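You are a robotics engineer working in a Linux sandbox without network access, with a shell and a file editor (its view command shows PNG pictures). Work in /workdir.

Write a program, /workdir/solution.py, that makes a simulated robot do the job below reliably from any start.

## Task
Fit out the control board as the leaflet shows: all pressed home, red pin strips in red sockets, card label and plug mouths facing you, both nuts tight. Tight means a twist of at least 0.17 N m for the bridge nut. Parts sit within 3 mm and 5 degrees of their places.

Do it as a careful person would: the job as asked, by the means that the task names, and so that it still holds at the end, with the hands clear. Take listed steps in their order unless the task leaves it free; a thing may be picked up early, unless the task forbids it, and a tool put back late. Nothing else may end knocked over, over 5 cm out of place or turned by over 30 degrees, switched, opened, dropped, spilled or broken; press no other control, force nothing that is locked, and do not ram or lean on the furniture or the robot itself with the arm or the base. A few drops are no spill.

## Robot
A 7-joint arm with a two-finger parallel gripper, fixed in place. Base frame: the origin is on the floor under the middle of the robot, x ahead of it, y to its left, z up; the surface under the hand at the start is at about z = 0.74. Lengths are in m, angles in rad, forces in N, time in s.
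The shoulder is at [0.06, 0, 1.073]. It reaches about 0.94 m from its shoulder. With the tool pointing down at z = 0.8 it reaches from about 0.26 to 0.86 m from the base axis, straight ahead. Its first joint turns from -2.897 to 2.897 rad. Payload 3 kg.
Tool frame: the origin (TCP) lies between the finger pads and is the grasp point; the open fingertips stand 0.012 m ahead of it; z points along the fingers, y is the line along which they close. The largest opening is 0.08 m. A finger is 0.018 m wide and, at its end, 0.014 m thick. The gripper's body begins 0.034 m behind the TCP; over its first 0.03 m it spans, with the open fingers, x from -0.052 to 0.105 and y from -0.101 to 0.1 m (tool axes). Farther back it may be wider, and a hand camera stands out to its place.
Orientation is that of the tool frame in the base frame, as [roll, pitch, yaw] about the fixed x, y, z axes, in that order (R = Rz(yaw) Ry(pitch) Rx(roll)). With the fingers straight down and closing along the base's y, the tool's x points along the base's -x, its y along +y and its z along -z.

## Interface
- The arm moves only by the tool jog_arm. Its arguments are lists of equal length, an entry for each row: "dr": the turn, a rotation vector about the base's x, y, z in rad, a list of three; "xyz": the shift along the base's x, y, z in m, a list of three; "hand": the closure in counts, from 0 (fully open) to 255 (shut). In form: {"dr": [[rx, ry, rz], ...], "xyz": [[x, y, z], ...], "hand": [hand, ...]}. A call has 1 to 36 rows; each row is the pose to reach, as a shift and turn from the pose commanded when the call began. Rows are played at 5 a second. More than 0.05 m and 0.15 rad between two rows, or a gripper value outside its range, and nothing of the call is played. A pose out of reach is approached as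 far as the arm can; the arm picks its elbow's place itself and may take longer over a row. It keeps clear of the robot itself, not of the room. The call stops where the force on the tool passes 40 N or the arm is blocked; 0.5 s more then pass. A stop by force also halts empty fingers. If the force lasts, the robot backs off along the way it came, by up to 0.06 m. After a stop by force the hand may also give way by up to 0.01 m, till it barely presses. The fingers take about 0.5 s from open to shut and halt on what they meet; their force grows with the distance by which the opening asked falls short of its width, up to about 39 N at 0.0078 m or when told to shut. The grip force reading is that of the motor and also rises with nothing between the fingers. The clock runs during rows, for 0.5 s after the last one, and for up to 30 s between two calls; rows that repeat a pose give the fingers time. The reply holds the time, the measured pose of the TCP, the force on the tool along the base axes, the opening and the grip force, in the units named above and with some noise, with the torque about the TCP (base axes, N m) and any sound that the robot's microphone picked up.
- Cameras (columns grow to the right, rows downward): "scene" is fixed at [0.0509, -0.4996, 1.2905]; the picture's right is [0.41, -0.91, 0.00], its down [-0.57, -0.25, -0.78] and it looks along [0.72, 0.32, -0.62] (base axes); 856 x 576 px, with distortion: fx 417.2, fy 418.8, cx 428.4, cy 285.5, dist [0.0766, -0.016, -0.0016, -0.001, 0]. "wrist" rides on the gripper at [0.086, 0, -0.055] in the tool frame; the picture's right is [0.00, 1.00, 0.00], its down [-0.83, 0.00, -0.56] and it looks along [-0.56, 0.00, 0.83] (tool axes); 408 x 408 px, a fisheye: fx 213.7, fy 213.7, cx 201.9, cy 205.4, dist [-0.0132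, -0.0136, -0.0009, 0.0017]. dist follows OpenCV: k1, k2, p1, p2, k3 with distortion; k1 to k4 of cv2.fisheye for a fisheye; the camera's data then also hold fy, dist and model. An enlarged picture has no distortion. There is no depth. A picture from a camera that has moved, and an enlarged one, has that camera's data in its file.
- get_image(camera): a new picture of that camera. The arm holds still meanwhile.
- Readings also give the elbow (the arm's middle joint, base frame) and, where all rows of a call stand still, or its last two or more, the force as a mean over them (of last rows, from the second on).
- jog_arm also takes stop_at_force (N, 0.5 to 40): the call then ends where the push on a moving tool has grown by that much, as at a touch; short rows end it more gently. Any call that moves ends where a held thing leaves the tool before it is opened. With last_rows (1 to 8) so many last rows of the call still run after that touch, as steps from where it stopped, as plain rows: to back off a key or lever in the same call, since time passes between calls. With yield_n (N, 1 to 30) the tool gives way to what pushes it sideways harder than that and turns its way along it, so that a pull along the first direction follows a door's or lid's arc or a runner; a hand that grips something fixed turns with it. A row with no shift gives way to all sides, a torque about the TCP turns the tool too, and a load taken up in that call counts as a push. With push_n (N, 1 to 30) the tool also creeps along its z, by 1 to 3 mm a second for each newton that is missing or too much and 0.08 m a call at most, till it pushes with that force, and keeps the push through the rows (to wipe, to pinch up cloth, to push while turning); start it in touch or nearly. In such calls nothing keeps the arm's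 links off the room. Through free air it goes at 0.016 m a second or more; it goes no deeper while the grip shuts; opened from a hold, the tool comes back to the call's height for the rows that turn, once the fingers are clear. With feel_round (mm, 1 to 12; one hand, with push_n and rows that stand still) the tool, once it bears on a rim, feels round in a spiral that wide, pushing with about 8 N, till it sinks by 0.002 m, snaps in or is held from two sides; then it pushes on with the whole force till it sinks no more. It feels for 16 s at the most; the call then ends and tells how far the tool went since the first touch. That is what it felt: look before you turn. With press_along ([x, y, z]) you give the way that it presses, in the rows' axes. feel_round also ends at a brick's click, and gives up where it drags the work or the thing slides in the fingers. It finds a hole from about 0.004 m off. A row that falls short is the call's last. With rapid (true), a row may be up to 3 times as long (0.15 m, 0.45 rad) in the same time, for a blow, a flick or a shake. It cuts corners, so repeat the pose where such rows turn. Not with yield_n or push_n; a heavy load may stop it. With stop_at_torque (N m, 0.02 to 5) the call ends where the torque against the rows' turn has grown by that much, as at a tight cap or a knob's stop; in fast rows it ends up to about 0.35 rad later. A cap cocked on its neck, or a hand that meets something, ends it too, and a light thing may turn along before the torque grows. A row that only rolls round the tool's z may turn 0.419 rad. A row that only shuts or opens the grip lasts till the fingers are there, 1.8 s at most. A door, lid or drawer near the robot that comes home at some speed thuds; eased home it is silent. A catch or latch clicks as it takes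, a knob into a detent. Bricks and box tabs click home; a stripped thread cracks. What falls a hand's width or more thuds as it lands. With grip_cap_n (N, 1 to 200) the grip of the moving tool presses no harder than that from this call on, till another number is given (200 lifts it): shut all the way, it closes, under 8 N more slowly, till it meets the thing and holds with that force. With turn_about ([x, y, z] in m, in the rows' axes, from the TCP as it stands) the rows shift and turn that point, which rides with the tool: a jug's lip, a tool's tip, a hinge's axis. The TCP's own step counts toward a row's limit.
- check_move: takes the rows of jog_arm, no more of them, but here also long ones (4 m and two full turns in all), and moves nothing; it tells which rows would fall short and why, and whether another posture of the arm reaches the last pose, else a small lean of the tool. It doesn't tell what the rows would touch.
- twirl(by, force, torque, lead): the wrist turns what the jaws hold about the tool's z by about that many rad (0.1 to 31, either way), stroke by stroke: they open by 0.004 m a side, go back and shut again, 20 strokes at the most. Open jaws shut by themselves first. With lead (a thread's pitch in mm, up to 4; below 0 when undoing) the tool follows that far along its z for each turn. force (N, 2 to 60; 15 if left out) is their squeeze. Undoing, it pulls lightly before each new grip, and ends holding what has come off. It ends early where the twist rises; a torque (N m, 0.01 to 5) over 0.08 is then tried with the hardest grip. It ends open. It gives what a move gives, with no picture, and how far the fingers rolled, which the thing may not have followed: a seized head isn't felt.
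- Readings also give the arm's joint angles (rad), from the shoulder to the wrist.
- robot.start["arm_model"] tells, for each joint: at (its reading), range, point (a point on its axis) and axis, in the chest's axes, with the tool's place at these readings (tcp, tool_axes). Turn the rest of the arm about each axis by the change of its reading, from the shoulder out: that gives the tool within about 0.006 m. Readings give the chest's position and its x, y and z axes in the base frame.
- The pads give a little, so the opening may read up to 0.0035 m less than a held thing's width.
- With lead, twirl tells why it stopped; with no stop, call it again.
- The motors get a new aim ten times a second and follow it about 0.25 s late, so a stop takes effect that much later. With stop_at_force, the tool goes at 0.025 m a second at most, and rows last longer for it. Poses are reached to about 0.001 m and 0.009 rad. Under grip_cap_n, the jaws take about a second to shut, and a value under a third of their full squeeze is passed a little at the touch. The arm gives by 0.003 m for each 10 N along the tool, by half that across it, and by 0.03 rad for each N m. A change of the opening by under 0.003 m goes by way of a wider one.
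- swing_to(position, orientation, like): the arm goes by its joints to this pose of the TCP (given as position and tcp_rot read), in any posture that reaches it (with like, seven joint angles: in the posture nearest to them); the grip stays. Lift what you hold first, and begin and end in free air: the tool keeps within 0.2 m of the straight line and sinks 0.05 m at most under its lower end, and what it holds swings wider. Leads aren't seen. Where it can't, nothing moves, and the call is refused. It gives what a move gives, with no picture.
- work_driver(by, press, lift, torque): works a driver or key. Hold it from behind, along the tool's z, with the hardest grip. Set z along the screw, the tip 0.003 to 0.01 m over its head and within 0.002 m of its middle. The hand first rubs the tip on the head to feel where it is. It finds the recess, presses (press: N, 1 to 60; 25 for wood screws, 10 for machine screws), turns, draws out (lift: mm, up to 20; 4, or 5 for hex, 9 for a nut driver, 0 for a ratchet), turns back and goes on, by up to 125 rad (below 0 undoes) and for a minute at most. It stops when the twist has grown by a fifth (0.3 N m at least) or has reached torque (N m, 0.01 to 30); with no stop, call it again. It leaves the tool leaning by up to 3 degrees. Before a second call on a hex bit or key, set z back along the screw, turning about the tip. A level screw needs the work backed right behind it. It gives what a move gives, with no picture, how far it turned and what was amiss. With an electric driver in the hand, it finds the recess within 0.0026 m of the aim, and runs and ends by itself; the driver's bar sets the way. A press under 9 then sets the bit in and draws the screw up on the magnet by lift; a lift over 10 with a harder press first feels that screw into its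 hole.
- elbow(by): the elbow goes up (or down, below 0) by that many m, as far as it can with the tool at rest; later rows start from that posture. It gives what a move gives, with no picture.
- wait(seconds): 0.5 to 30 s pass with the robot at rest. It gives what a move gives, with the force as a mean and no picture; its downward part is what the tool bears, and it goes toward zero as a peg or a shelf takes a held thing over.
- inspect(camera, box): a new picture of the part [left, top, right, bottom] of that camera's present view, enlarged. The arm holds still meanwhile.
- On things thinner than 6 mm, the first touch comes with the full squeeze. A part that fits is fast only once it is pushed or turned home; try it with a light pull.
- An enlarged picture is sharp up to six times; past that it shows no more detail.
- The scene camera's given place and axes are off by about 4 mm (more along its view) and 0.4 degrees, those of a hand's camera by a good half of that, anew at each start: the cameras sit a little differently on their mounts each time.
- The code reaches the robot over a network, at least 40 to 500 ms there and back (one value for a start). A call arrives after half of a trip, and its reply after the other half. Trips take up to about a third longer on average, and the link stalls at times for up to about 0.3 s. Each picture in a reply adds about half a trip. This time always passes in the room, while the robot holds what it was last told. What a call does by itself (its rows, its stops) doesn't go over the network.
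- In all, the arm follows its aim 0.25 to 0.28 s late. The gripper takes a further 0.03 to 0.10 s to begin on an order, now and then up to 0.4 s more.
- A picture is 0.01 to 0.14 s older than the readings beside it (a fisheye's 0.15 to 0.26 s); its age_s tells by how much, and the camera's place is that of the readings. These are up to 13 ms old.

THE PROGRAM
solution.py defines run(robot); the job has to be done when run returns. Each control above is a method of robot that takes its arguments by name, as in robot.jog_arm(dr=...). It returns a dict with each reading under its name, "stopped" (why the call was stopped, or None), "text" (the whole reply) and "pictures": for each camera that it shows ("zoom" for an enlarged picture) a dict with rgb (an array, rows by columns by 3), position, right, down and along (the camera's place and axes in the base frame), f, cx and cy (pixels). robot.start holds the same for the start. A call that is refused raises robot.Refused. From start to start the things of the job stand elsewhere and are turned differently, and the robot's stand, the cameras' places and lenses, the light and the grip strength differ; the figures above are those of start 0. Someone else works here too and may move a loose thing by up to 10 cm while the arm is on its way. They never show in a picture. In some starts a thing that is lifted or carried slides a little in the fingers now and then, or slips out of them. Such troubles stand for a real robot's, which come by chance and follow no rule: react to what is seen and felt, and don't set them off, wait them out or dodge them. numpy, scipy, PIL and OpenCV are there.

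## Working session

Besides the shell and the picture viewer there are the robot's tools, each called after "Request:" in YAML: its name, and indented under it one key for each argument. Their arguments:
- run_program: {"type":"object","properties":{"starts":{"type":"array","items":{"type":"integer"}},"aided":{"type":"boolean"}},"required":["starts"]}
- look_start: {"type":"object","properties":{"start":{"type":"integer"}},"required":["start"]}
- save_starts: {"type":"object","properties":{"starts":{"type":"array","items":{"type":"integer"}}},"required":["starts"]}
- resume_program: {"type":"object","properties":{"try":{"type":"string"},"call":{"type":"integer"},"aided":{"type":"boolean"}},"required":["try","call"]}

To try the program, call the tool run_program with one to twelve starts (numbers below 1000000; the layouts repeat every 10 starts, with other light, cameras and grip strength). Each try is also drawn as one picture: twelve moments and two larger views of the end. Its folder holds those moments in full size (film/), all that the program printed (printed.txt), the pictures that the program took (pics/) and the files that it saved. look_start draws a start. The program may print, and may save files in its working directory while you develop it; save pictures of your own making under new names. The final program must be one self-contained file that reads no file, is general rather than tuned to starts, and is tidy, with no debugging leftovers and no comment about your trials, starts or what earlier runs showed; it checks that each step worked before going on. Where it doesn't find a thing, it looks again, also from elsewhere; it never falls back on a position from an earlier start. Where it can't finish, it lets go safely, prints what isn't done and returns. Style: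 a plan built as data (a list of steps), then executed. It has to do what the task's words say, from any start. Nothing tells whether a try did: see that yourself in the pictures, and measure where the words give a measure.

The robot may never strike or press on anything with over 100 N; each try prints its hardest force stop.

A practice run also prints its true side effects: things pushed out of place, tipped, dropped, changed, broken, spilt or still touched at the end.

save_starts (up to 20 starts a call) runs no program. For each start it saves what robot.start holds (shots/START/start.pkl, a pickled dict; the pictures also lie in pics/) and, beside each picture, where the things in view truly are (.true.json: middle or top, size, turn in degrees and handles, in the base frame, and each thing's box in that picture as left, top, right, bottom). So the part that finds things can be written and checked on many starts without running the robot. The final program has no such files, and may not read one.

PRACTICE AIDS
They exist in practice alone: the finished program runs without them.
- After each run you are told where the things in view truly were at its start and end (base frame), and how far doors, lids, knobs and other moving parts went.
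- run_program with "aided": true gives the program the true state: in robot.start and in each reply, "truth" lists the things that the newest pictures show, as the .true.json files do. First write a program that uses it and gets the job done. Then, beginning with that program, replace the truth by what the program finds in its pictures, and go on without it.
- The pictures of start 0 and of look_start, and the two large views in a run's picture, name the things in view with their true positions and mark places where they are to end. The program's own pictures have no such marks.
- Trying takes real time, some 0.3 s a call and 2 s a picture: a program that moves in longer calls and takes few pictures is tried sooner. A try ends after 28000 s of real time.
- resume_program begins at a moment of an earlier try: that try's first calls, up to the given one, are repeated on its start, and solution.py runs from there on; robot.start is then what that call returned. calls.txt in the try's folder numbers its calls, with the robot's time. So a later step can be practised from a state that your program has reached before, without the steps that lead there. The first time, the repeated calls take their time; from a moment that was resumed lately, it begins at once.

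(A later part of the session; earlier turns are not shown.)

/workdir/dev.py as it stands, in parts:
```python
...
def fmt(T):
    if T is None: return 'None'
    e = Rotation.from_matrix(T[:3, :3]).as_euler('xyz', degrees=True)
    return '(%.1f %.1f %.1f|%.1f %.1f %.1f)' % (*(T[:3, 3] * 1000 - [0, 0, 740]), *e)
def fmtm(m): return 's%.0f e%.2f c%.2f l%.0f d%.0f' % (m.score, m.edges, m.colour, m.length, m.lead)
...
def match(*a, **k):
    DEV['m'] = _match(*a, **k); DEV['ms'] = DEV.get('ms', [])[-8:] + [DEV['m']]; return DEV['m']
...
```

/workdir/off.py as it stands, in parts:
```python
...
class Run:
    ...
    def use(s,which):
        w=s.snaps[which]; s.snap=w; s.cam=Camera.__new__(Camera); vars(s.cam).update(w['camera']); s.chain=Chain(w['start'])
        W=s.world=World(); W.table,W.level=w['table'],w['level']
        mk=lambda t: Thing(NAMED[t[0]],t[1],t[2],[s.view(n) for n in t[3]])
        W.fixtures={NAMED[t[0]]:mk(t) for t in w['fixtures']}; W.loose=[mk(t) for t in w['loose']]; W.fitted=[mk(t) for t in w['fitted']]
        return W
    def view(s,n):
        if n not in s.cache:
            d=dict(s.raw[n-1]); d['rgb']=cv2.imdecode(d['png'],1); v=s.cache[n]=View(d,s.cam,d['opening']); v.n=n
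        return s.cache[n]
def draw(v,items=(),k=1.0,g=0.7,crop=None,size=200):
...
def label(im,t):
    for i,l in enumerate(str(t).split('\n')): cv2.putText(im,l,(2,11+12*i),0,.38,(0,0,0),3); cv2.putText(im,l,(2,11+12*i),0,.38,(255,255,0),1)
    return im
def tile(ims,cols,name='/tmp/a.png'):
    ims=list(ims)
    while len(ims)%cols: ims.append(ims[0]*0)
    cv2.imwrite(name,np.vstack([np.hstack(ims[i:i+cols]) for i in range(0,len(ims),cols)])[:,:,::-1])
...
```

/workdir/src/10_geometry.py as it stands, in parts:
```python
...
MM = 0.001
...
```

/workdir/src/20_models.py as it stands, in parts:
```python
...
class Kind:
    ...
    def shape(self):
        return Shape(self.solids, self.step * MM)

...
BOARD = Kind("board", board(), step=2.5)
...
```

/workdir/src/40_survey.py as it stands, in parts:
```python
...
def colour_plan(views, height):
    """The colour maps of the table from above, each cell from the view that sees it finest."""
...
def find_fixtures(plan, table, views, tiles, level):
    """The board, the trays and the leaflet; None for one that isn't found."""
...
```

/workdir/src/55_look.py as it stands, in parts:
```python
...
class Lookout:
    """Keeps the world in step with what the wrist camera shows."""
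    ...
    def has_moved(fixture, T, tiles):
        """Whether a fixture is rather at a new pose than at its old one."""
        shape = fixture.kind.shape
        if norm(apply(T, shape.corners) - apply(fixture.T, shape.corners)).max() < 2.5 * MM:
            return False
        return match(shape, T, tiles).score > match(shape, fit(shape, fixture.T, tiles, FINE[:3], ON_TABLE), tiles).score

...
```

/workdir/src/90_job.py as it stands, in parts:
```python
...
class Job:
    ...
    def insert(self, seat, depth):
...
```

```bash
cd /workdir; sed -n 1,182p src/20_models.py
```

```text
# ---------------------------------------------------------------- the kit, in mm
# A part's origin lies under its middle, level with its pins' tips. Its axes are the board's once it is
# fitted: x to the right, y to the back, z up. The board's and the trays' origins lie on the table.

DRIVER_ROW, FUSE_ROW, PLUG_ROW = 40, -4, -46
COLUMNS = (-90, -56, -22)
DECK, POST, SHOULDER, STUD = 12, 106, 42.5, 60
TRAY_FLOOR, HOLDER_TOP = 4, 12.5
LEAFLET_LEAN = 28.7


def pin_strips(row):
    strips = [box("red", 0, row, 20.25, 2.65, 6.1, 8.9), box("black", 0, -row, 20.25, 2.65, 6.1, 8.9)]
    return strips + [box("any", 2.54 * (k - 3.5), s * row, 0.7, 0.7, 0, 6.1) for k in range(8) for s in SIDES]


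def driver(colour):
    sink = [box(colour, 0, 0, 13.95, 11.95, 10.4, 12.6)]
    sink += [box(colour, 3.145 * k, 0, 1.4, 11.95, 12.6, 21.9) for k in range(-2, 3)]
    return sink + [box("any", 0, 0, 20.3, 12.5, 8.9, 10.4)] + pin_strips(6.35)


def fuse(colour):
    body = [box(colour, 0, 0, 18.2, 4.5, 6.2, 16.5, 0.4), box(colour, 0, 0, 19.1, 5.4, 16.5, 18.4, 0.3)]
    return body + [box("metal", 4.6 * s, 0, 5, 1, 0, 6.2) for s in SIDES]


def plug():
    solids = [box("green", 0, 0, 16.6, 13, 8, 23, 0.8), box("green", 0, 0, 14, 7, 0, 8, 0.5)]
    for s in SIDES:
        solids += [disc("metal", 3.8 * s, 0, 3.35, 23, 23.35), box("black", 3.8 * s, -6.55, 5, 0.1, 11.5, 17.5)]
    return solids


def relay():
    blades = [box("metal", 5 * s, 4.5 * t, 5, 0.8, 0, 7.6) for s in SIDES for t in SIDES]
    return [box("white", 0, 0, 23, 16, 7.6, 29.6, 0.8)] + blades


def radio():
    return [box("metal", 0, 0, 18, 14, 10.4, 16.35, 0.4), box("black", 0, 0, 26, 18, 8.9, 10.4)] + pin_strips(8.9)


def card():
    label = [box("metal", 0, -1.1, 20, 0.1, 19.7, 30.2), box("red", 0, -1.1, 20, 0.1, 15, 19.7)]
    return [box("blue", 0, 0, 24, 2.1, 0, 32, 0.2)] + label


def stick():
    return [box("purple", 0, 0, 15.8, 7.9, 6, 38.3, 1.6), box("metal", 0, 0, 8.4, 2.4, 0, 6)]


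def nut():
    return [disc("metal", 0, 0, 23.2, 3.1, 13.1), disc("metal", 0, 0, 12, 0, 3.1), disc("any", 0, 0, 6.6, 13.1, 13.1)]


def bridge():
    solids = [box("orange", 0, 0, 232, 44, 0, 4.3)]
    for s in SIDES:
        solids += [box("black", 45 * s, 0, 39.7, 39.7, 4.3, 14.4), disc("any", POST * s, 0, 6.2, 4.3, 4.3)]
    return solids


def board():
    solids = [box("green", 0, 0, 230, 135, 2, DECK), box("black", 30, -2, 19.65, 19.65, DECK, 13.4),
              box("metal", 94, -46, 12.15, 6.1, DECK, 19.3), box("metal", 88, -2, 27.8, 5.8, DECK, 23.9)]
    for s, strip in zip(SIDES, ("black", "red")):
        solids += [box("black", 0, 76.5 * s, 249.5, 2.6, 0, 15.7), box("black", 123.45 * s, 0, 2.6, 150.4, 0, 15.7),
                   disc("yellow", POST * s, DRIVER_ROW, 10.7, DECK, SHOULDER),
                   disc("yellow", POST * s, DRIVER_ROW, 4.5, SHOULDER, STUD),
                   box("black", 16, -44 + 4.5 * s, 18.5, 4.3, DECK, 21),
                   box(strip, 55, -42 + 9 * s, 22, 4.76, DECK, 20.5)]
        solids += [box(strip, x, DRIVER_ROW + 6.35 * s, 22.15, 4.72, DECK, 20.6) for x in range(-75, 76, 30)]
    for x in range(-75, 76, 30):
        solids += [box("white", x, 63.1, 13, 5.1, DECK, 19.4),
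                   box("blue" if x < 30 else "yellow", x, 56, 18.35, 4.55, DECK, DECK)]
    for x, colour in zip(COLUMNS, ("red", "blue", "yellow")):
        solids += [box("black", x, FUSE_ROW, 18.05, 4.63, DECK, 20.9), box(colour, x, FUSE_ROW, 26.4, 9.4, DECK, DECK),
                   box("green", x, PLUG_ROW, 17.8, 10.8, DECK, 20.9)]
    return solids


def tray(holders, rails=()):
    solids = [box("grey", 0, 0, 244, 244, 0, TRAY_FLOOR)]
    for s in SIDES:
        solids += [box("grey", 0, 123.5 * s, 250, 3, 0, 10.5, 1), box("grey", 123.5 * s, 0, 3, 244, 0, 10.5, 1)]
    for x, y, wide, deep, top in holders:
        solids += [box("grey", x, y, wide, deep, TRAY_FLOOR, top), box("any", x, y, wide - 4.3, deep - 4.4, top, top)]
    return solids + [box("grey", x, -70, 8, 52, TRAY_FLOOR, 14) for x in rails]


DRIVER_HOLDERS = [(x, y + 6.35 * s, 24, 6.9, HOLDER_TOP) for x in (-75, 0, 75) for y in (80, 10) for s in SIDES]
FUSE_HOLDERS = [(x, 80, 20.1, 6.8, HOLDER_TOP) for x in (-90, -30, 30)]
CARD_HOLDER, STICK_HOLDER = (30, -70, 30, 8, 16), (88, -70, 14.2, 8.2, 11.2)
PLUG_HOLDERS = [(x, 5, 19.8, 12.9, HOLDER_TOP) for x in (-90, -30, 30)]
OTHER_HOLDERS = [(x, -70 + row * s, wide, 6.9, HOLDER_TOP) for x, row, wide in ((-90, 4.5, 21), (-30, 9, 24)) for s in SIDES]


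@dataclass(eq=False)
class Kind:
    name: str
    solids: list
    handed: bool = False        # whether its front differs from its back
    holders: list = ()          # trays and their holders that it stands in, if it can't stand on the table
    step: float = 1.5

    @cached_property
    def shape(self):
        return Shape(self.solids, self.step * MM)

    @cached_property
    def sketches(self):
        return Sketches(self.shape)

    @cached_property
    def downs(self):
        """The directions, in its own frame, that can point down when it lies still on a table."""
        planes = ConvexHull(self.shape.corners - self.shape.middle).equations
        feet = -planes[:, :3] * planes[:, 3:]
        return np.unique(planes[(feet @ planes[:, :3].T + planes[:, 3] < 1e-9).all(1), :3].round(6), axis=0)

    @property
    def tongue(self):
        """How far it goes into a socket, in mm."""
        return min([solid.lo[2] / MM for solid in self.solids if solid.lo[2] > 0] + [12])

    @property
    def round(self):
        return self.solids[0].round


BOARD = Kind("board", board(), step=2.5)
DRIVER_TRAY = Kind("driver tray", tray(DRIVER_HOLDERS, (-75, 75)), step=2.5)
FITTINGS_TRAY = Kind("fittings tray", tray(FUSE_HOLDERS + PLUG_HOLDERS + OTHER_HOLDERS + [CARD_HOLDER, STICK_HOLDER]), step=2.5)
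BLADE_SLOTS = [(FITTINGS_TRAY, holder) for holder in FUSE_HOLDERS] + [(DRIVER_TRAY, holder) for holder in DRIVER_HOLDERS[::2]]
BLUE_DRIVER = Kind("blue driver", driver("blue"), True)
GOLD_DRIVER = Kind("gold driver", driver("yellow"), True)
FUSES = [Kind(colour + " fuse", fuse(colour), holders=BLADE_SLOTS) for colour in ("red", "blue", "yellow")]
PLUG = Kind("plug", plug(), True)
RELAY = Kind("relay", relay())
RADIO = Kind("radio module", radio(), True)
CARD = Kind("memory card", card(), True, [(FITTINGS_TRAY, CARD_HOLDER)])
STICK = Kind("memory stick", stick(), holders=[(FITTINGS_TRAY, STICK_HOLDER)])
NUT = Kind("nut", nut())
BRIDGE = Kind("fan bridge", bridge(), step=3)
COLOURLESS = (RELAY, RADIO, NUT)
LEAFLET = Kind("leaflet", [box("any", 0, 1, 420, 2, 0, 295)], step=8)
LEAFLET_FOOT = Kind("leaflet's foot", [box("any", 0, 95, 420, 194, 0, 6)], step=20)


@dataclass(eq=False)
class Thing:
    kind: Kind
    T: np.ndarray
    exact: bool = False         # whether its pose comes from a close look
    views: list = field(default_factory=list)

    @property
    def middle(self):
        return apply(self.T, self.kind.shape.middle)

    @property
    def tilt(self):
        return degrees_between(self.T[:3, 2], UP)


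# The hand in the tool's frame, in mm.

def span(x, y, z):
    return Solid("any", np.array([min(x), min(y), min(z)]) * MM, np.array([max(x), max(y), max(z)]) * MM)


FINGERTIP = 12.3 * MM
PAD = span((-9, 9), (0, 14.5), (-6, 12.3))
FINGER = [PAD, span((-10.5, 10.5), (8, 21), (-14, -4)), span((-10.5, 10.5), (8, 28), (-34, -12))]
PALM = span((-21, 21), (-102, 102), (-100, -34))
HAND = [PALM, span((-53, -20), (-16, 16), (-95, -47)), span((70, 104), (-15, 15), (-90, -56.5)),
        span((20, 75), (-8, 8), (-100, -62))]
HEEL = np.array([-53, 0, -47]) * MM
WRIST = span((-52, 52), (-90, 52), (-260, -100))
```

```bash
cd /workdir; cut -c1-240 runs/034_start24/log.txt | grep -v "swing\|travel" | awk '$1>497 && $1<620'; cat > /tmp/v.py <<'E'
import sys; sys.path.insert(0,'/workdir')
exec(open('/workdir/off.py').read())
r=Run(sys.argv[1]); ns=[int(a) for a in sys.argv[2:]]
tile([label(cv2.resize(draw(r.view(n)),(250,250)),n) for n in ns],5)
E
python /tmp/v.py 034_start24 41 42 43 45 46 49 50 52 53 54 55 87 90 101 102 103 104 105 106 108 109 110 111 112
```

```text
 497.7  15.3 p99 identify [ 582. -266.   20.] [86, 89]
 497.7  15.6 p99 identify [683. -37.  28.] [87, 90] memory card s262 e0.96 c0.80 l305 d105 (682.7 -37.4 43.9|178.5 -0.0 90.2);
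 497.7  15.7 p99 identify [517. 365.   9.] [92, 93]
 497.7  15.8 p99 identify [704. -46.  21.] [88, 91] memory card s-40 e0.73 c0.32 l325 d80 (695.1 -49.3 29.4|41.7 -22.8 -106.4);
 497.7  15.9 p99 identify [743. 465.   9.] [96, 99]
 497.7  15.9 p99 identify [718. 465.   9.] [94, 97]
 497.7  16.0 p99 identify [689. 465.   9.] [95, 98]
 497.7  16.2 p99 surveyed; missing []
 497.7  18.9 p99 MOVE table memory card (683.1 -37.4 44.0|-180.0 0.0 90.2) -> [406. 310.] [y y90 p-36>y-0 p54 a260 w2.2 o12.2 c6.5]
 515.0  19.0 p100  over s53 e0.96 c0.84 l86 dinf [-0.38  0.04  0.  ] TRUE red fuse d[ 48.  -52.6 -26. ] dyaw 6 tilt 87/180 z[-1.  5.]
 517.0  19.0 p100    ! jog_arm  stopped in row 14: the force on the tool changed by as much as was asked; the commanded pose now lies on the row's line, as far al [0.2, -0.2, 0.5]
 523.1  19.0 p100   off 0.0 -> 1.1 [0.  0.2 0.2]
 532.6  19.0 p100  took 1.7 [2.33 0.   2.48]
 547.0  19.1 p100   push 2  [-259.8 -278.3 12.1|118.6 89.8 28.4] d [ 0.2 -0.2 -1.4] [-0.1  0.1  1.2] 
 549.7  19.1 p100   off 0.0 -> 1.5 [ 0.2  0.2 -0.1]
 564.9  19.4 p102 identify [390. 310.  12.] [101, 102] memory card s293 e0.97 c0.94 l322 d127 (373.5 309.6 12.0|-45.0 -89.9 -135.1);
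 564.9  20.6 p102 MOVE holder memory card (373.5 309.6 12.0|179.9 -90.0 0.0) -> [ 582. -266.] [y y-0 p51>y90 p-39 a283 w2.2 o12.2 c5.4]
 572.5  20.6 p103  over s88 e0.98 c1.00 l134 dinf [-0.29 -0.11  0.  ] TRUE gold stepper d d[ 146.5 -198.6   -1. ] dyaw 95 tilt 0/90 z[ 0. 22.]
 578.0  20.7 p103   off 1.0 -> 1.0 [0.2 0.1 0.2]
 585.2  20.7 p103  took 1.7 [0.12 0.   0.41]
 593.5  20.8 p104  load s30 e0.71 c0.92 l70 dinf [-0.    0.   -0.57] [30, 26, 26, 26, 26]  TRUE terminal plug d[-123.6   35.6  -33.5] dyaw -2 tilt 90/0 z[ 4. 17.]
 599.6  20.8 p104   push 4  [317.1 -103.1 4.0|0.2 -0.1 -0.1] d [  0.3  -0.7 -13.3] [-0.4  0.4  1.6] 
 601.5  20.8 p104   push 2 y1 [317.2 -103.1 4.0|0.2 -0.1 -0.1] d [ 0.  -0.1  0. ] [-0.4  0.5  2.5] 
 605.6  20.8 p104   off 0.0 -> 1.1 [-0.1 -0.2 -0. ]
 618.5  21.2 p106 identify [ 582. -266.   20.] [105, 106] memory card s244 e0.98 c1.00 l236 d105 (582.5 -266.1 3.3|-0.1 0.1 -89.8);
 618.5  21.2 p106 MOVE socket memory card (582.5 -266.1 3.3|-0.1 0.1 -89.8) -> [683. -37.] [y y-90 p0>y-90 p-0 a315 w2.2 o12.3 c0.1]
```

View /tmp/a.png

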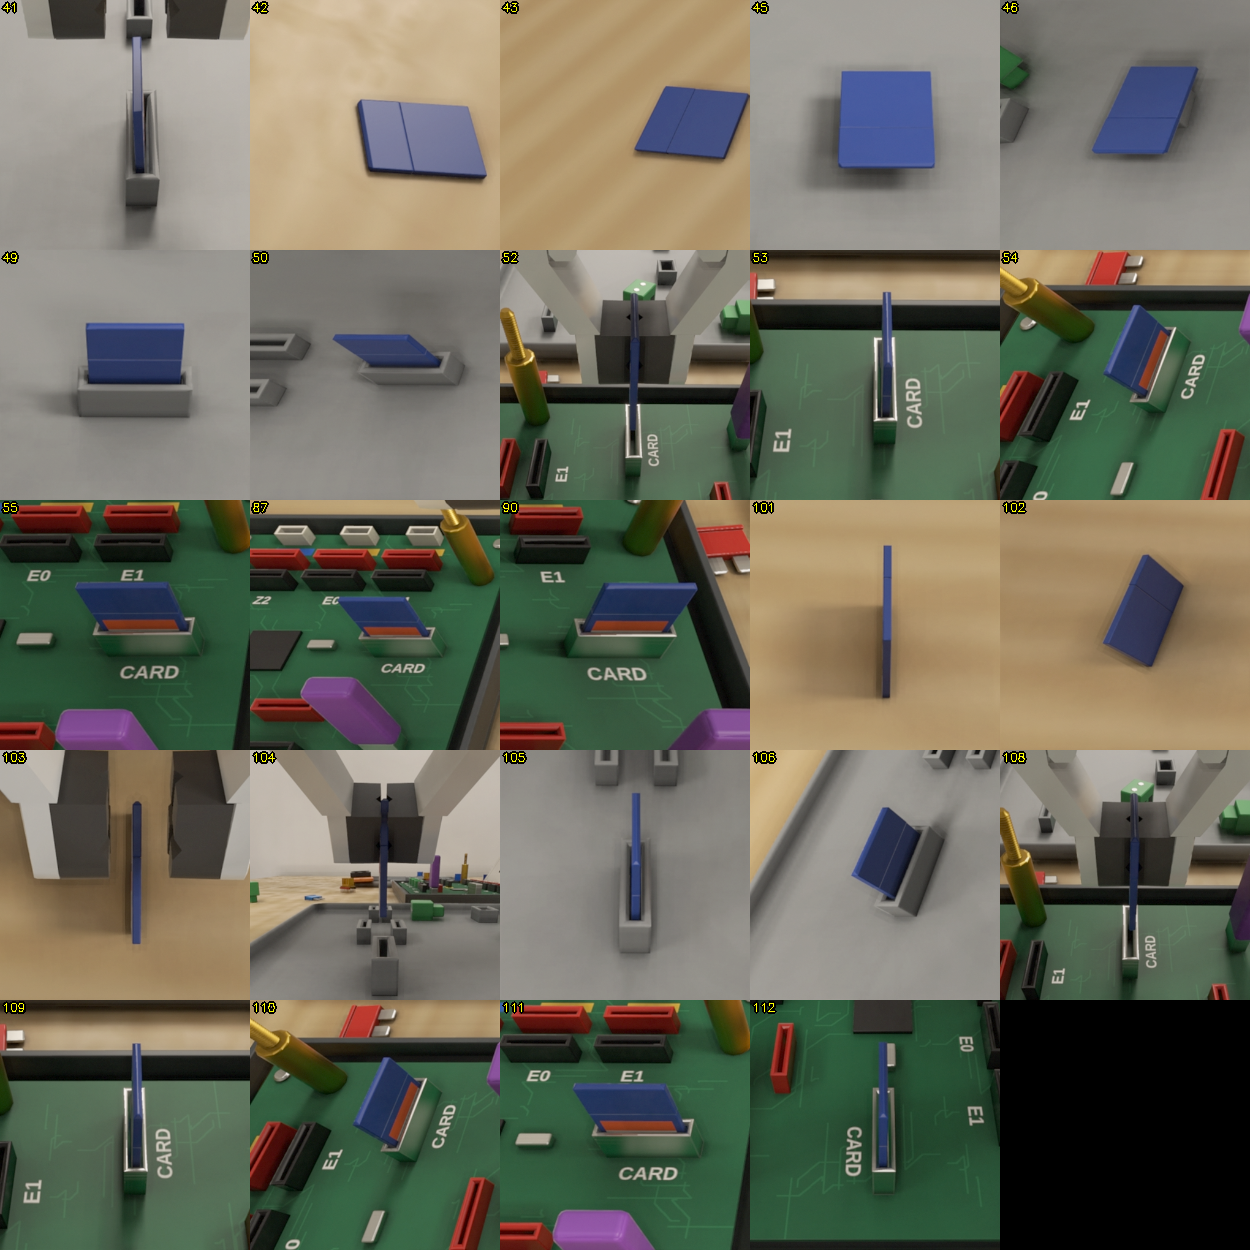

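```bash
cd /workdir; cat /tmp/calls.py | head -30; python /tmp/calls.py 034_start29 84 96 bridge | cut -c1-250; python /tmp/calls.py 034_start29 174 190 bridge | cut -c1-250
```

```text
import sys, pickle, numpy as np
from scipy.spatial.transform import Rotation
def pickles(f):
    out=[]
    with open(f,'rb') as h:
        while True:
            try: out.append(pickle.load(h))
            except EOFError: return out
C=pickles('/workdir/runs/%s/calls.pkl'%sys.argv[1]); a,b=float(sys.argv[2]),float(sys.argv[3]); name=sys.argv[4] if len(sys.argv)>4 else None
for i,c in enumerate(C):
    if 'clock' in c and a<=c['clock']<=b:
        n,k=c['call']; o={x:y for x,y in k.items() if x not in('xyz','dr','hand','press_along','box','camera','like','orientation','position')}
        s='%d %.1f %s'%(i+1,c['clock'],n[:5])
        if 'xyz' in k: s+=' n%d d%s r%.0f h%d'%(k['xyz'][0],np.round(np.array(k['xyz'][1])*1000,1),np.degrees(np.linalg.norm(k['dr'][1])),k['hand'][1])
        s+=' '+' '.join('%s=%s'%(x[:6],y) for x,y in o.items())
        if 'position' in c: s+=' -> %s %s F%s o%.1f g%.0f'%(np.round(np.array(c['position'])*1000-[0,0,740],1),np.round(np.degrees(c['tcp_rot'])).astype(int),c.get('mean force',c['ft_force']),c['opening']*1000,c.get('gripper_force',0))
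        s+=' '+str(c.get('heard') or '')+' '+str(c.get('stopped') or '')[:60]
        if name:
            for t in c.get('truth') or ():
                if name in t['name'] and np.linalg.norm(np.array(t['centre'][:2])-c['position'][:2])<float(sys.argv[5] if len(sys.argv)>5 else .06): s+=' |%s y%.0f t%.0f'%(np.round(np.array(t['centre'])*1000-[0,0,740],1),t['yaw'],t['tilt'])
        print(s.replace('  ',' ').replace('  ',' '))
43 84.1 jog_a n3 d[ 0. 0. -3.6] r0 h83 -> [356. 388.4 47.7] [180 0 -98] F[-0.15, 0.27, -0.09] o54.0 g0 |[350. 359. 7.] y-98 t0
45 86.0 jog_a n4 d[0. 0. 0.] r0 h83 -> [356.1 388.4 47.8] [180 0 -98] F[0.08, 0.03, 0.14] o54.0 g0 |[350. 359. 7.] y-98 t0
46 89.8 jog_a n15 d[ -0.4 0.1 -30.3] r0 h83 stop_a=4 -> [355. 389.4 14.9] [180 0 -98] F[0.11, 0.02, 0.05] o54.0 g0 |[350. 359. 7.] y-98 t0
47 91.3 jog_a n3 d[0. 0. 0.] r0 h255 grip_c=200 -> [355.1 389.4 14.8] [180 0 -98] F[-0.08, -0.01, -0.02] o43.3 g26 |[350. 358. 7.] y-98 t0
48 92.7 jog_a n3 d[0. 0. 0.] r0 h83 grip_c=200 -> [355.1 389.4 14.8] [180 0 -98] F[-0.16, -0.05, -0.13] o54.7 g0 |[350. 358. 7.] y-98 t0
49 94.0 jog_a n3 d[0. 0. 0.] r0 h83 -> [355.1 389.4 14.8] [180 0 -98] F[0.08, 0.05, -0.22] o54.7 g0 |[350. 358. 7.] y-98 t0
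108 175.3 jog_a n4 d[0. 0. 0.] r0 h83 -> [354.1 389.2 48.1] [180 0 -98] F[-0.04, 0.08, 0.16] o54.0 g0 |[350. 358. 7.] y-98 t0
109 179.1 jog_a n15 d[ 0.7 -0.5 -30.6] r0 h83 stop_a=4 -> [355.3 389.1 16.9] [180 0 -98] F[0.04, -0.08, -0.15] o54.0 g0 |[350. 358. 7.] y-98 t0
110 180.6 jog_a n3 d[0. 0. 0.] r0 h255 grip_c=200 -> [355.2 388.9 16.9] [180 0 -98] F[-0.03, -0.29, 0.1] o39.7 g26 |[351. 358. 7.] y-98 t0
111 183.2 jog_a n9 d[ 0. 0. 12.] r0 h255 -> [355.5 386.2 27.9] [180 0 -98] F[0.01, -0.09, -0.48] o39.7 g26 |[351. 356. 18.] y-98 t0
112 186.1 jog_a n11 d[-0. 0.6 18.2] r0 h255 -> [356.6 388.4 46.9] [180 0 -98] F[0.18, -0.31, -0.66] o39.7 g26 |[352. 358. 37.] y-98 t0
113 188.6 jog_a n26 d[ 276.8 -296.8 123.4] r137 h255 -> [372.7 374.2 169.5] [-180 0 -105] F[1.6, 0.1, 1.0] o0.0 g20 thud stopped in row 9: the held thing left the tool; the commande |[352. 359. 7.] y-99 t0
114 189.9 jog_a n3 d[0. 0. 0.] r0 h255 -> [371.7 375.2 169.2] [ 180 0 -105] F[-0.04, -0.23, 0.0] o0.0 g20 |[352. 359. 7.] y-99 t0
```

```bash
cd /workdir; cat src/50_arm.py
```

```text
# ---------------------------------------------------------------- the arm's reach and bulk

WIDEST = 0.08
FINGER_POINTS = np.vstack([shell(PAD, 2.5 * MM)] + [shell(solid, 4 * MM) for solid in FINGER[1:]])
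BODY_POINTS = np.vstack([shell(solid, 8 * MM) for solid in HAND] + [shell(WRIST, 16 * MM)])
BALL = sphere(60)


def downward(yaw, pitch=0):
    """The tool pointing down with its camera looking toward yaw; pitch leans the hand that way and lifts the camera."""
    return turn("z", yaw) @ turn("y", pitch) @ np.diag([-1.0, 1, -1])


def yaw_of(T):
    return heading(T[:3, 1]) - 90


def finger_points(least, most=0):
    """Points on the fingers as they move between two openings."""
    openings = np.linspace(least, most, int((most - least) / 0.028) + 2) if most > least else [least]
    return np.vstack([(FINGER_POINTS + [0, opening / 2, 0]) * [1, side, 1] for opening in openings for side in SIDES])


def hand_gap(T, heights, fingers):
    """How far the hand could sink before it touches something."""
    return min(heights.gap(apply(T, fingers), heights.near), heights.gap(apply(T, BODY_POINTS), heights.wide))


class Chain:
    """The arm's joints."""

    def __init__(self, start):
        model, chest = start["arm_model"], pose(np.array(start["chest axes"]).T, start["chest position"])
        self.zero, (self.lo, self.hi) = np.array(model["at"]), np.array(model["range"]).T + [[0.1], [-0.1]]
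        self.lo[3] = 0.65   # keeps the elbow from locking
        self.points, self.axes = apply(chest, model["point"]), unit(np.array(model["axis"]) @ chest[:3, :3].T)
        self.tool = chest @ pose(Rotation.from_matrix(np.array(model["tool_axes"]).T).as_matrix(), model["tcp"])
        self.wrist = apply(inverse(self.tool), self.points[5])
        self.stretch = norm(self.forward(np.r_[self.zero[:3], self.lo[3:]])[1][5] - self.points[1])

    def spare(self, goal):
        """How much of the arm's stretch a pose leaves unused."""
        shoulder = apply(inverse(goal), self.points[1])
        return self.stretch - np.hypot(norm(shoulder[:2]) - norm(self.wrist[:2]), shoulder[2] - self.wrist[2])

    def forward(self, q):
        """The tool's pose, and each joint's point and axis."""
        R, shift, (points, axes) = np.eye(3), np.zeros(3), np.empty((2, 7, 3))
        for k in range(7):
            points[k], axes[k] = R @ self.points[k] + shift, R @ self.axes[k]
            R = R @ rotmat(self.axes[k] * (q[k] - self.zero[k]))
            shift = points[k] - R @ self.points[k]
        return pose(R, shift) @ self.tool, points, axes

    def solve(self, goal, q):
        """Joint angles near q for a pose, with the elbow as upright as may be, and the error that is left."""
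        weight = np.array([1, 1, 1, 0.25, 0.25, 0.25])
        for k in range(40):
            T, points, axes = self.forward(q)
            error = np.r_[goal[:3, 3] - T[:3, 3], rotvec(goal[:3, :3] @ T[:3, :3].T)] * weight
            J = np.c_[np.cross(axes, T[:3, 3] - points), axes].T * weight[:, None]
            pull, free = -q * [0, 0, 0.7, 0, 0.05, 0, 0] * (k < 20), np.ones(7)
            for _ in range(3):
                part = J * free
                step = pull * free + part.T @ np.linalg.solve(part @ part.T + 1e-4 * np.eye(6), error - part @ pull)
                stuck = ((q <= self.lo) & (step < 0)) | ((q >= self.hi) & (step > 0))
                if not stuck.any():
                    break
                free[stuck] = 0
            q = np.clip(q + step * min(1, 0.4 / (np.abs(step).max() + 1e-9)), self.lo, self.hi)
            if np.abs(step).max() < 2e-3:
                break
        return q, norm(error)

    def posture(self, goal, margin=0.0):
        """Easy joint angles for a pose, or None; the margin keeps the wrist's roll and the elbow's swivel off their limits."""
        azimuth = np.radians(heading(goal[:3, 3] - self.points[0]))
        middle = (self.lo[6] + self.hi[6]) / 2
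        roll = middle + wrapped(azimuth - np.radians(yaw_of(goal)) - middle, 2 * np.pi)
        side = np.sign(middle - roll)
        wrists = [(0, 0.8, roll)] + [(1.2 * side, 0.8, 2 * middle - roll - 0.6 * side)] * bool(abs(roll - middle) > 2.2)
        solved = (self.solve(goal, np.clip([azimuth, 0.4, 0, 2, *wrist], self.lo, self.hi)) for wrist in wrists)
        easy = [q for q, error in solved
                if error < MM and abs(q[2]) < 0.65 - margin and self.lo[6] + margin <= q[6] <= self.hi[6] - margin]
        return max(easy, key=lambda q: q[5] > 0, default=None)

    def bulk(self, q):
        """Points on the forearm and the wrist."""
        _, points, axes = self.forward(q)
        middles = [*np.linspace(points[3], points[4], 6), *(points[5] + 0.065 * side * axes[5] for side in SIDES)]
        return (np.array(middles)[:, None] + 0.06 * BALL).reshape(-1, 3)

    def reaches(self, goal, heights):
        q = self.posture(goal, margin=0.14)
        return q is not None and heights.gap(self.bulk(q), heights.wide) > 0


# ---------------------------------------------------------------- driving the arm

ROW_SHIFT, ROW_TURN, SWING_HEIGHT = 0.04, 7, 0.16
SOFT_SQUEEZE, FULL_SQUEEZE = 6, 200     # N


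def straight(A, B, step=ROW_SHIFT):
    count = int(max(norm(B[:3, 3] - A[:3, 3]) / step, degrees_apart(A, B) / ROW_TURN)) + 1
    return [blend(A, B, k / count) for k in range(1, count + 1)]


class Arm:
    """Drives the arm. The tool lands a little beside its aim, anew each time, so the aim is kept track of apart."""

    def __init__(self, robot, world):
        self.robot, self.world, self.reading = robot, world, robot.start
        self.chain, self.camera = Chain(robot.start), Camera(robot.start["pictures"]["wrist"], self.T)
        self.aim, self.landings = self.T, 0     # the commanded pose, and the number of readings that it rests on
        self.asked = self.opening               # the opening that the hand is told to keep
        self.load = None                        # the thing in the hand, with its pose in the tool's frame
        self.sounds = ""

    @property
    def T(self):
        return pose(Rotation.from_euler("xyz", self.reading["tcp_rot"]).as_matrix(), self.reading["position"])

    @property
    def q(self):
        return np.array(self.reading["joint angles"])

    @property
    def opening(self):
        return self.reading["opening"]

    @property
    def force(self):
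        return np.array(self.reading.get("mean force", self.reading["ft_force"]))

    def heed(self, reply, aim=None):
        """Take in the reply to a move, with the aim that it left if that is known; says why it was stopped, if it was."""
        self.reading, self.sounds = reply, self.sounds + str(reply.get("heard", ""))
        self.aim, self.landings = (self.T, 0) if aim is None or reply["stopped"] else (aim, self.landings)
        return reply["stopped"]

    def jog(self, rows, **options):
        """Play poses as rows, in as many calls as that takes; says why it was stopped, if it was."""
        plain, start = "push_n" not in options, self.aim
        calm = len(rows) > 1 and np.allclose(rows[-1], rows[-2])
        while rows:
            aim = self.aim
            count = next((k for k, row in enumerate(rows) if k == 36 or degrees_apart(row, aim) > 140), len(rows))
            if degrees_apart(rows[0], aim) > 8.5 or norm(rows[0][:3, 3] - aim[:3, 3]) > 0.049:
                return "the arm fell short"
            try:
                reply = self.robot.jog_arm(
                    xyz=[(row[:3, 3] - aim[:3, 3]).tolist() for row in rows[:count]],
                    dr=[rotvec(row[:3, :3] @ aim[:3, :3].T).tolist() for row in rows[:count]],
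                    hand=[int(round(255 * np.clip(1 - self.asked / WIDEST, 0, 1)))] * count, **options)
            except self.robot.Refused as refusal:
                return f"refused: {refusal}"
            if stopped := self.heed(reply, rows[count - 1] if plain else None):
                return stopped
            if norm((self.T - self.aim)[:3, 3]) > 6 * MM + 0.4 * MM * norm(self.force) or degrees_apart(self.T, self.aim) > 3:
                self.heed(dict(reply, heard=""))
                return "the arm fell short"
            rows = rows[count:]
        if plain and calm and norm((self.aim - start)[:3, 3]) > MM and norm(self.force) < 2:
            self.landings += 1
            self.aim = blend(self.aim, self.T, max(1 / self.landings, 0.25))
        return None

    def play(self, rows, **options):
        if stopped := self.jog(rows, **options):
            raise Trouble(stopped)

    def rest(self, rows, **options):
        self.play([self.aim] * rows, **options)

    def plumb(self, goal, step=2.5 * MM):
        """Rows straight up or down to a pose."""
        height = self.aim[2, 3] - goal[2, 3]
        return [shifted(goal, z * UP) for z in np.linspace(height, 0, int(abs(height) / step) + 2)[1:]] + [goal] * 2

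    def rise(self, height):
        self.play(self.plumb(shifted(self.aim, height * UP), 4 * MM))

    def open_to(self, opening, squeeze=FULL_SQUEEZE):
        self.asked = opening
        self.rest(3 if squeeze == FULL_SQUEEZE else 15, grip_cap_n=squeeze)

    def stand_off(self, ground, most=np.inf):
        """Aim anew till the tool rests above the height at which the fingers touch, as they jolt if they scrape."""
        for attempt in range(8):
            low = self.T[2, 3] < ground + 0.3 * MM
            if not low and self.T[2, 3] < most + attempt * 0.25 * MM:
                return
            self.rise(0.9 * MM if low else -0.9 * MM)

    def push(self, force, rows, **options):
        """Bear straight down with a force."""
        self.rest(rows, push_n=force, press_along=[0, 0, -1], **options)

    def swing(self, goal, q):
        angles = Rotation.from_matrix(goal[:3, :3]).as_euler("xyz")
        try:
            reply = self.robot.swing_to(position=goal[:3, 3].tolist(), orientation=angles.tolist(), like=q.tolist())
        except self.robot.Refused:
            return
        if stopped := self.heed(reply):
            raise Trouble(stopped)
        self.play(straight(self.aim, shifted(goal, 2 * MM * UP)) + [shifted(goal, 2 * MM * UP)] * 2)

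    def outline(self):
        """Points on the hand and on what it holds."""
        points = [finger_points(self.opening, self.asked)[::5], BODY_POINTS]
        if self.load:
            points.append(apply(self.load.T, self.load.kind.shape.cloud[::3]))
        return np.vstack(points)

    def ways(self, goal):
        """Ways to a pose, the lowest first: rows up and across, the joint angles there, and rows in and down."""
        start, base, level = self.aim, self.chain.points[0], self.world.level
        short = norm((goal - start)[:2, 3]) < 0.2 and degrees_apart(start, goal) < 20 and abs(self.q[2]) < 0.4
        for height, radius in itertools.product((0.05, 0.09, 0.13)[:3 * short] + (0.17, 0.22, 0.29, 0.36), (1, 0.6, 0.45)):
            z = max(level + height, min(start[2, 3], goal[2, 3]))
            ups = [shifted(T, max(z - T[2, 3], 0) * UP) for T in (start, goal)]
            outs = [(T[:3, 3] - base) * [1, 1, 0] for T in ups]
            a, b = [shifted(T, -unit(out) * max(norm(out) - radius, 0)) for T, out in zip(ups, outs)]
            if not short and self.world.heights().gap(apply(b, BODY_POINTS), self.world.heights().far) < 0.09:
                continue
            qa, qb = self.chain.solve(a, self.q)[0], self.chain.posture(b)
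            if qb is None:
                continue
            turns = [self.chain.forward(qa + share * (qb - qa))[0] for share in np.linspace(0, 1, 9)]
            count = int(max(norm((b - a)[:3, 3]) / ROW_SHIFT, 8 * max(map(degrees_apart, turns, turns[1:])) / ROW_TURN)) + 1
            across = [pose(self.chain.forward(qa + k / count * (qb - qa))[0][:3, :3], a[:3, 3] + k / count * (b - a)[:3, 3])
                      for k in range(1, count)]
            out = straight(start, ups[0]) + [ups[0]] + straight(ups[0], a) + across + [b]
            yield out, qb, straight(b, ups[1]) + [ups[1]] + straight(ups[1], goal, ROW_SHIFT / 2), out[len(straight(start, ups[0])):] + straight(b, ups[1])

    def travel(self, goal):
        """Go to a pose by the lowest way that keeps well clear of everything."""
        heights, points = self.world.heights(), self.outline()
        way = next((way for grown in (heights.far, heights.wide) for way in self.ways(goal)
                    if all(heights.gap(apply(T, points), grown) > 5 * MM for T in way[3])), None)
        if way is None:
            raise Trouble("no clear way for the arm")
        out, q, down, _ = way
        stopped = self.jog(out)
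        if stopped and "short" not in stopped:
            raise Trouble(stopped)
        if np.abs(self.q - q).max() > 0.35 and out[-1][2, 3] > self.world.level + SWING_HEIGHT:
            sweep = [self.chain.forward(self.q + share * (q - self.q))[0] for share in np.linspace(0, 1, 12)]
            if all(heights.gap(apply(T, points), heights.far) > 0.035 for T in sweep):
                self.swing(out[-1], q)
        if norm((self.T - out[-1])[:3, 3]) > 0.015 or degrees_apart(self.T, out[-1]) > 3:
            raise Trouble("the arm fell short")
        self.play([row for row in down if norm((row - out[-1])[:3, 3]) > MM] + [goal] * 2)

    def wide_view(self):
        picture = self.robot.get_image(camera="wrist")["pictures"]["wrist"]
        return View(self.camera.undistorted(picture), self.camera, self.opening)

    def close_view(self, point, radius=32 * MM):
        reply = self.robot.inspect(camera="wrist", box=self.camera.box(self.T, point, radius))
        return View(reply["pictures"]["zoom"], self.camera, self.opening)
```

```bash
cd /workdir; grep -n "swept\|examine" runs/034_start26/log.txt | cut -c1-200; cat > /tmp/b1.py <<'E'
import sys; sys.path.insert(0,'/workdir')
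exec(open('/workdir/off.py').read())
r=Run('034_start26')
for i,s in enumerate(r.snaps): print(i,s['tag'],s['clock'])
r.use([i for i,s in enumerate(r.snaps) if s['clock']<300][-1]); W=r.world
print(fmt(W.fixtures[BOARD].T))
for n0 in (53,81,109):
    vs=[r.view(n) for n in range(n0,n0+24)]
    wide=[v for v in vs if v.rgb.shape[0]!=vs[1].rgb.shape[0] or v.f<300]; tiles=[v for v in vs if v not in wide]
    print(len(wide),len(tiles),[ (t['centre'],t['yaw'],t['tilt']) for v in vs for t in (r.raw[v.n-1]['truth'] or ()) if t['name']=='control board'][:1])
    plan=colour_plan(wide+tiles,W.level+10*MM)
    f=find_fixtures(plan,W.table,wide,tiles,W.level)
    for k,t in f.items(): print(k.name, t and fmt(t.T), t and Lookout.has_moved(W.fixtures[k],t.T,tiles), t and fmtm(match(k.shape,t.T,tiles)), fmt(W.fixtures[k].T))
E
timeout 300 python /tmp/b1.py
```

```text
3:  19.9   2.3 p40 examined fan bridge s2701 e0.87 c0.75 l1825 dinf (508.7 215.7 7.1|-20.8 -0.1 90.7)
10:  81.0   5.6 p45 examined fan bridge s3239 e0.88 c0.80 l1977 dinf (388.0 309.9 -0.6|0.3 0.1 -58.8)
38: 403.7   7.7 p76 swept 53
39: 426.4  12.4 p80 TROUBLE in examine the board isn't where it was s-500 e0.43 c0.48 l3904 dinf
46: 482.8  13.1 p104 swept 81
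47: 505.0  17.7 p108 TROUBLE in examine the board isn't where it was s-302 e0.43 c0.49 l3593 dinf
52: 555.5  18.4 p132 swept 109
53: 578.3  22.6 p136 examined board s7668 e0.89 c0.86 l3942 dinf (460.9 12.9 -0.1|0.0 -0.0 9.1)
0 move 19.9
1 move 81.0
2 move 121.5
3 survey 607.1
4 move 607.1
5 move 669.3
6 end 752.3
(519.1 -32.5 -0.1|0.0 0.0 3.6)
8 16 [([0.461, 0.013, 0.77], 9.0, 0)]
board (464.7 -10.9 -0.1|0.0 -0.0 9.2) True s-2007 e0.36 c0.44 l6747 dinf (519.1 -32.5 -0.1|0.0 0.0 3.6)
driver tray (644.8 290.8 -0.1|0.0 0.0 -89.9) False s20700 e0.85 c0.93 l7270 dinf (645.0 291.1 -0.1|-0.0 0.0 -89.7)
fittings tray (629.2 -308.3 -0.1|-0.0 -0.0 -84.5) False s21125 e0.87 c0.94 l6392 dinf (629.4 -309.0 -0.1|-0.0 -0.0 -84.6)
leaflet (807.9 12.1 6.9|-28.7 -0.0 -89.4) False s400 e0.86 c1.00 l977 dinf (807.1 13.7 6.9|-28.7 -0.0 -89.3)
6 18 [([0.461, 0.013, 0.77], 9.0, 0)]
board (464.2 -10.9 -0.1|0.0 -0.0 -171.4) True s-1432 e0.36 c0.48 l8025 dinf (519.1 -32.5 -0.1|0.0 0.0 3.6)
driver tray (644.5 289.9 -0.1|0.0 0.0 -90.0) False s20369 e0.87 c0.92 l7464 dinf (645.0 291.1 -0.1|-0.0 0.0 -89.7)
fittings tray (629.0 -308.8 -0.1|0.0 -0.0 -84.6) False s20196 e0.86 c0.93 l6873 dinf (629.4 -309.0 -0.1|-0.0 -0.0 -84.6)
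leaflet (807.3 12.6 6.9|-28.7 -0.0 -89.3) False s576 e0.95 c1.00 l1152 dinf (807.1 13.7 6.9|-28.7 -0.0 -89.3)
6 18 [([0.461, 0.013, 0.77], 9.0, 0)]
board (461.0 12.3 -0.1|0.0 0.0 9.2) True s5173 e0.69 c0.64 l7122 dinf (519.1 -32.5 -0.1|0.0 0.0 3.6)
driver tray (644.7 291.0 -0.1|0.0 0.0 -89.8) False s20043 e0.85 c0.92 l8015 dinf (645.0 291.1 -0.1|-0.0 0.0 -89.7)
fittings tray (629.0 -308.6 -0.1|0.0 -0.0 -84.6) False s19946 e0.87 c0.92 l6627 dinf (629.4 -309.0 -0.1|-0.0 -0.0 -84.6)
leaflet (807.6 12.5 6.9|-28.7 -0.0 -89.3) False s661 e0.97 c1.00 l1275 dinf (807.1 13.7 6.9|-28.7 -0.0 -89.3)
```

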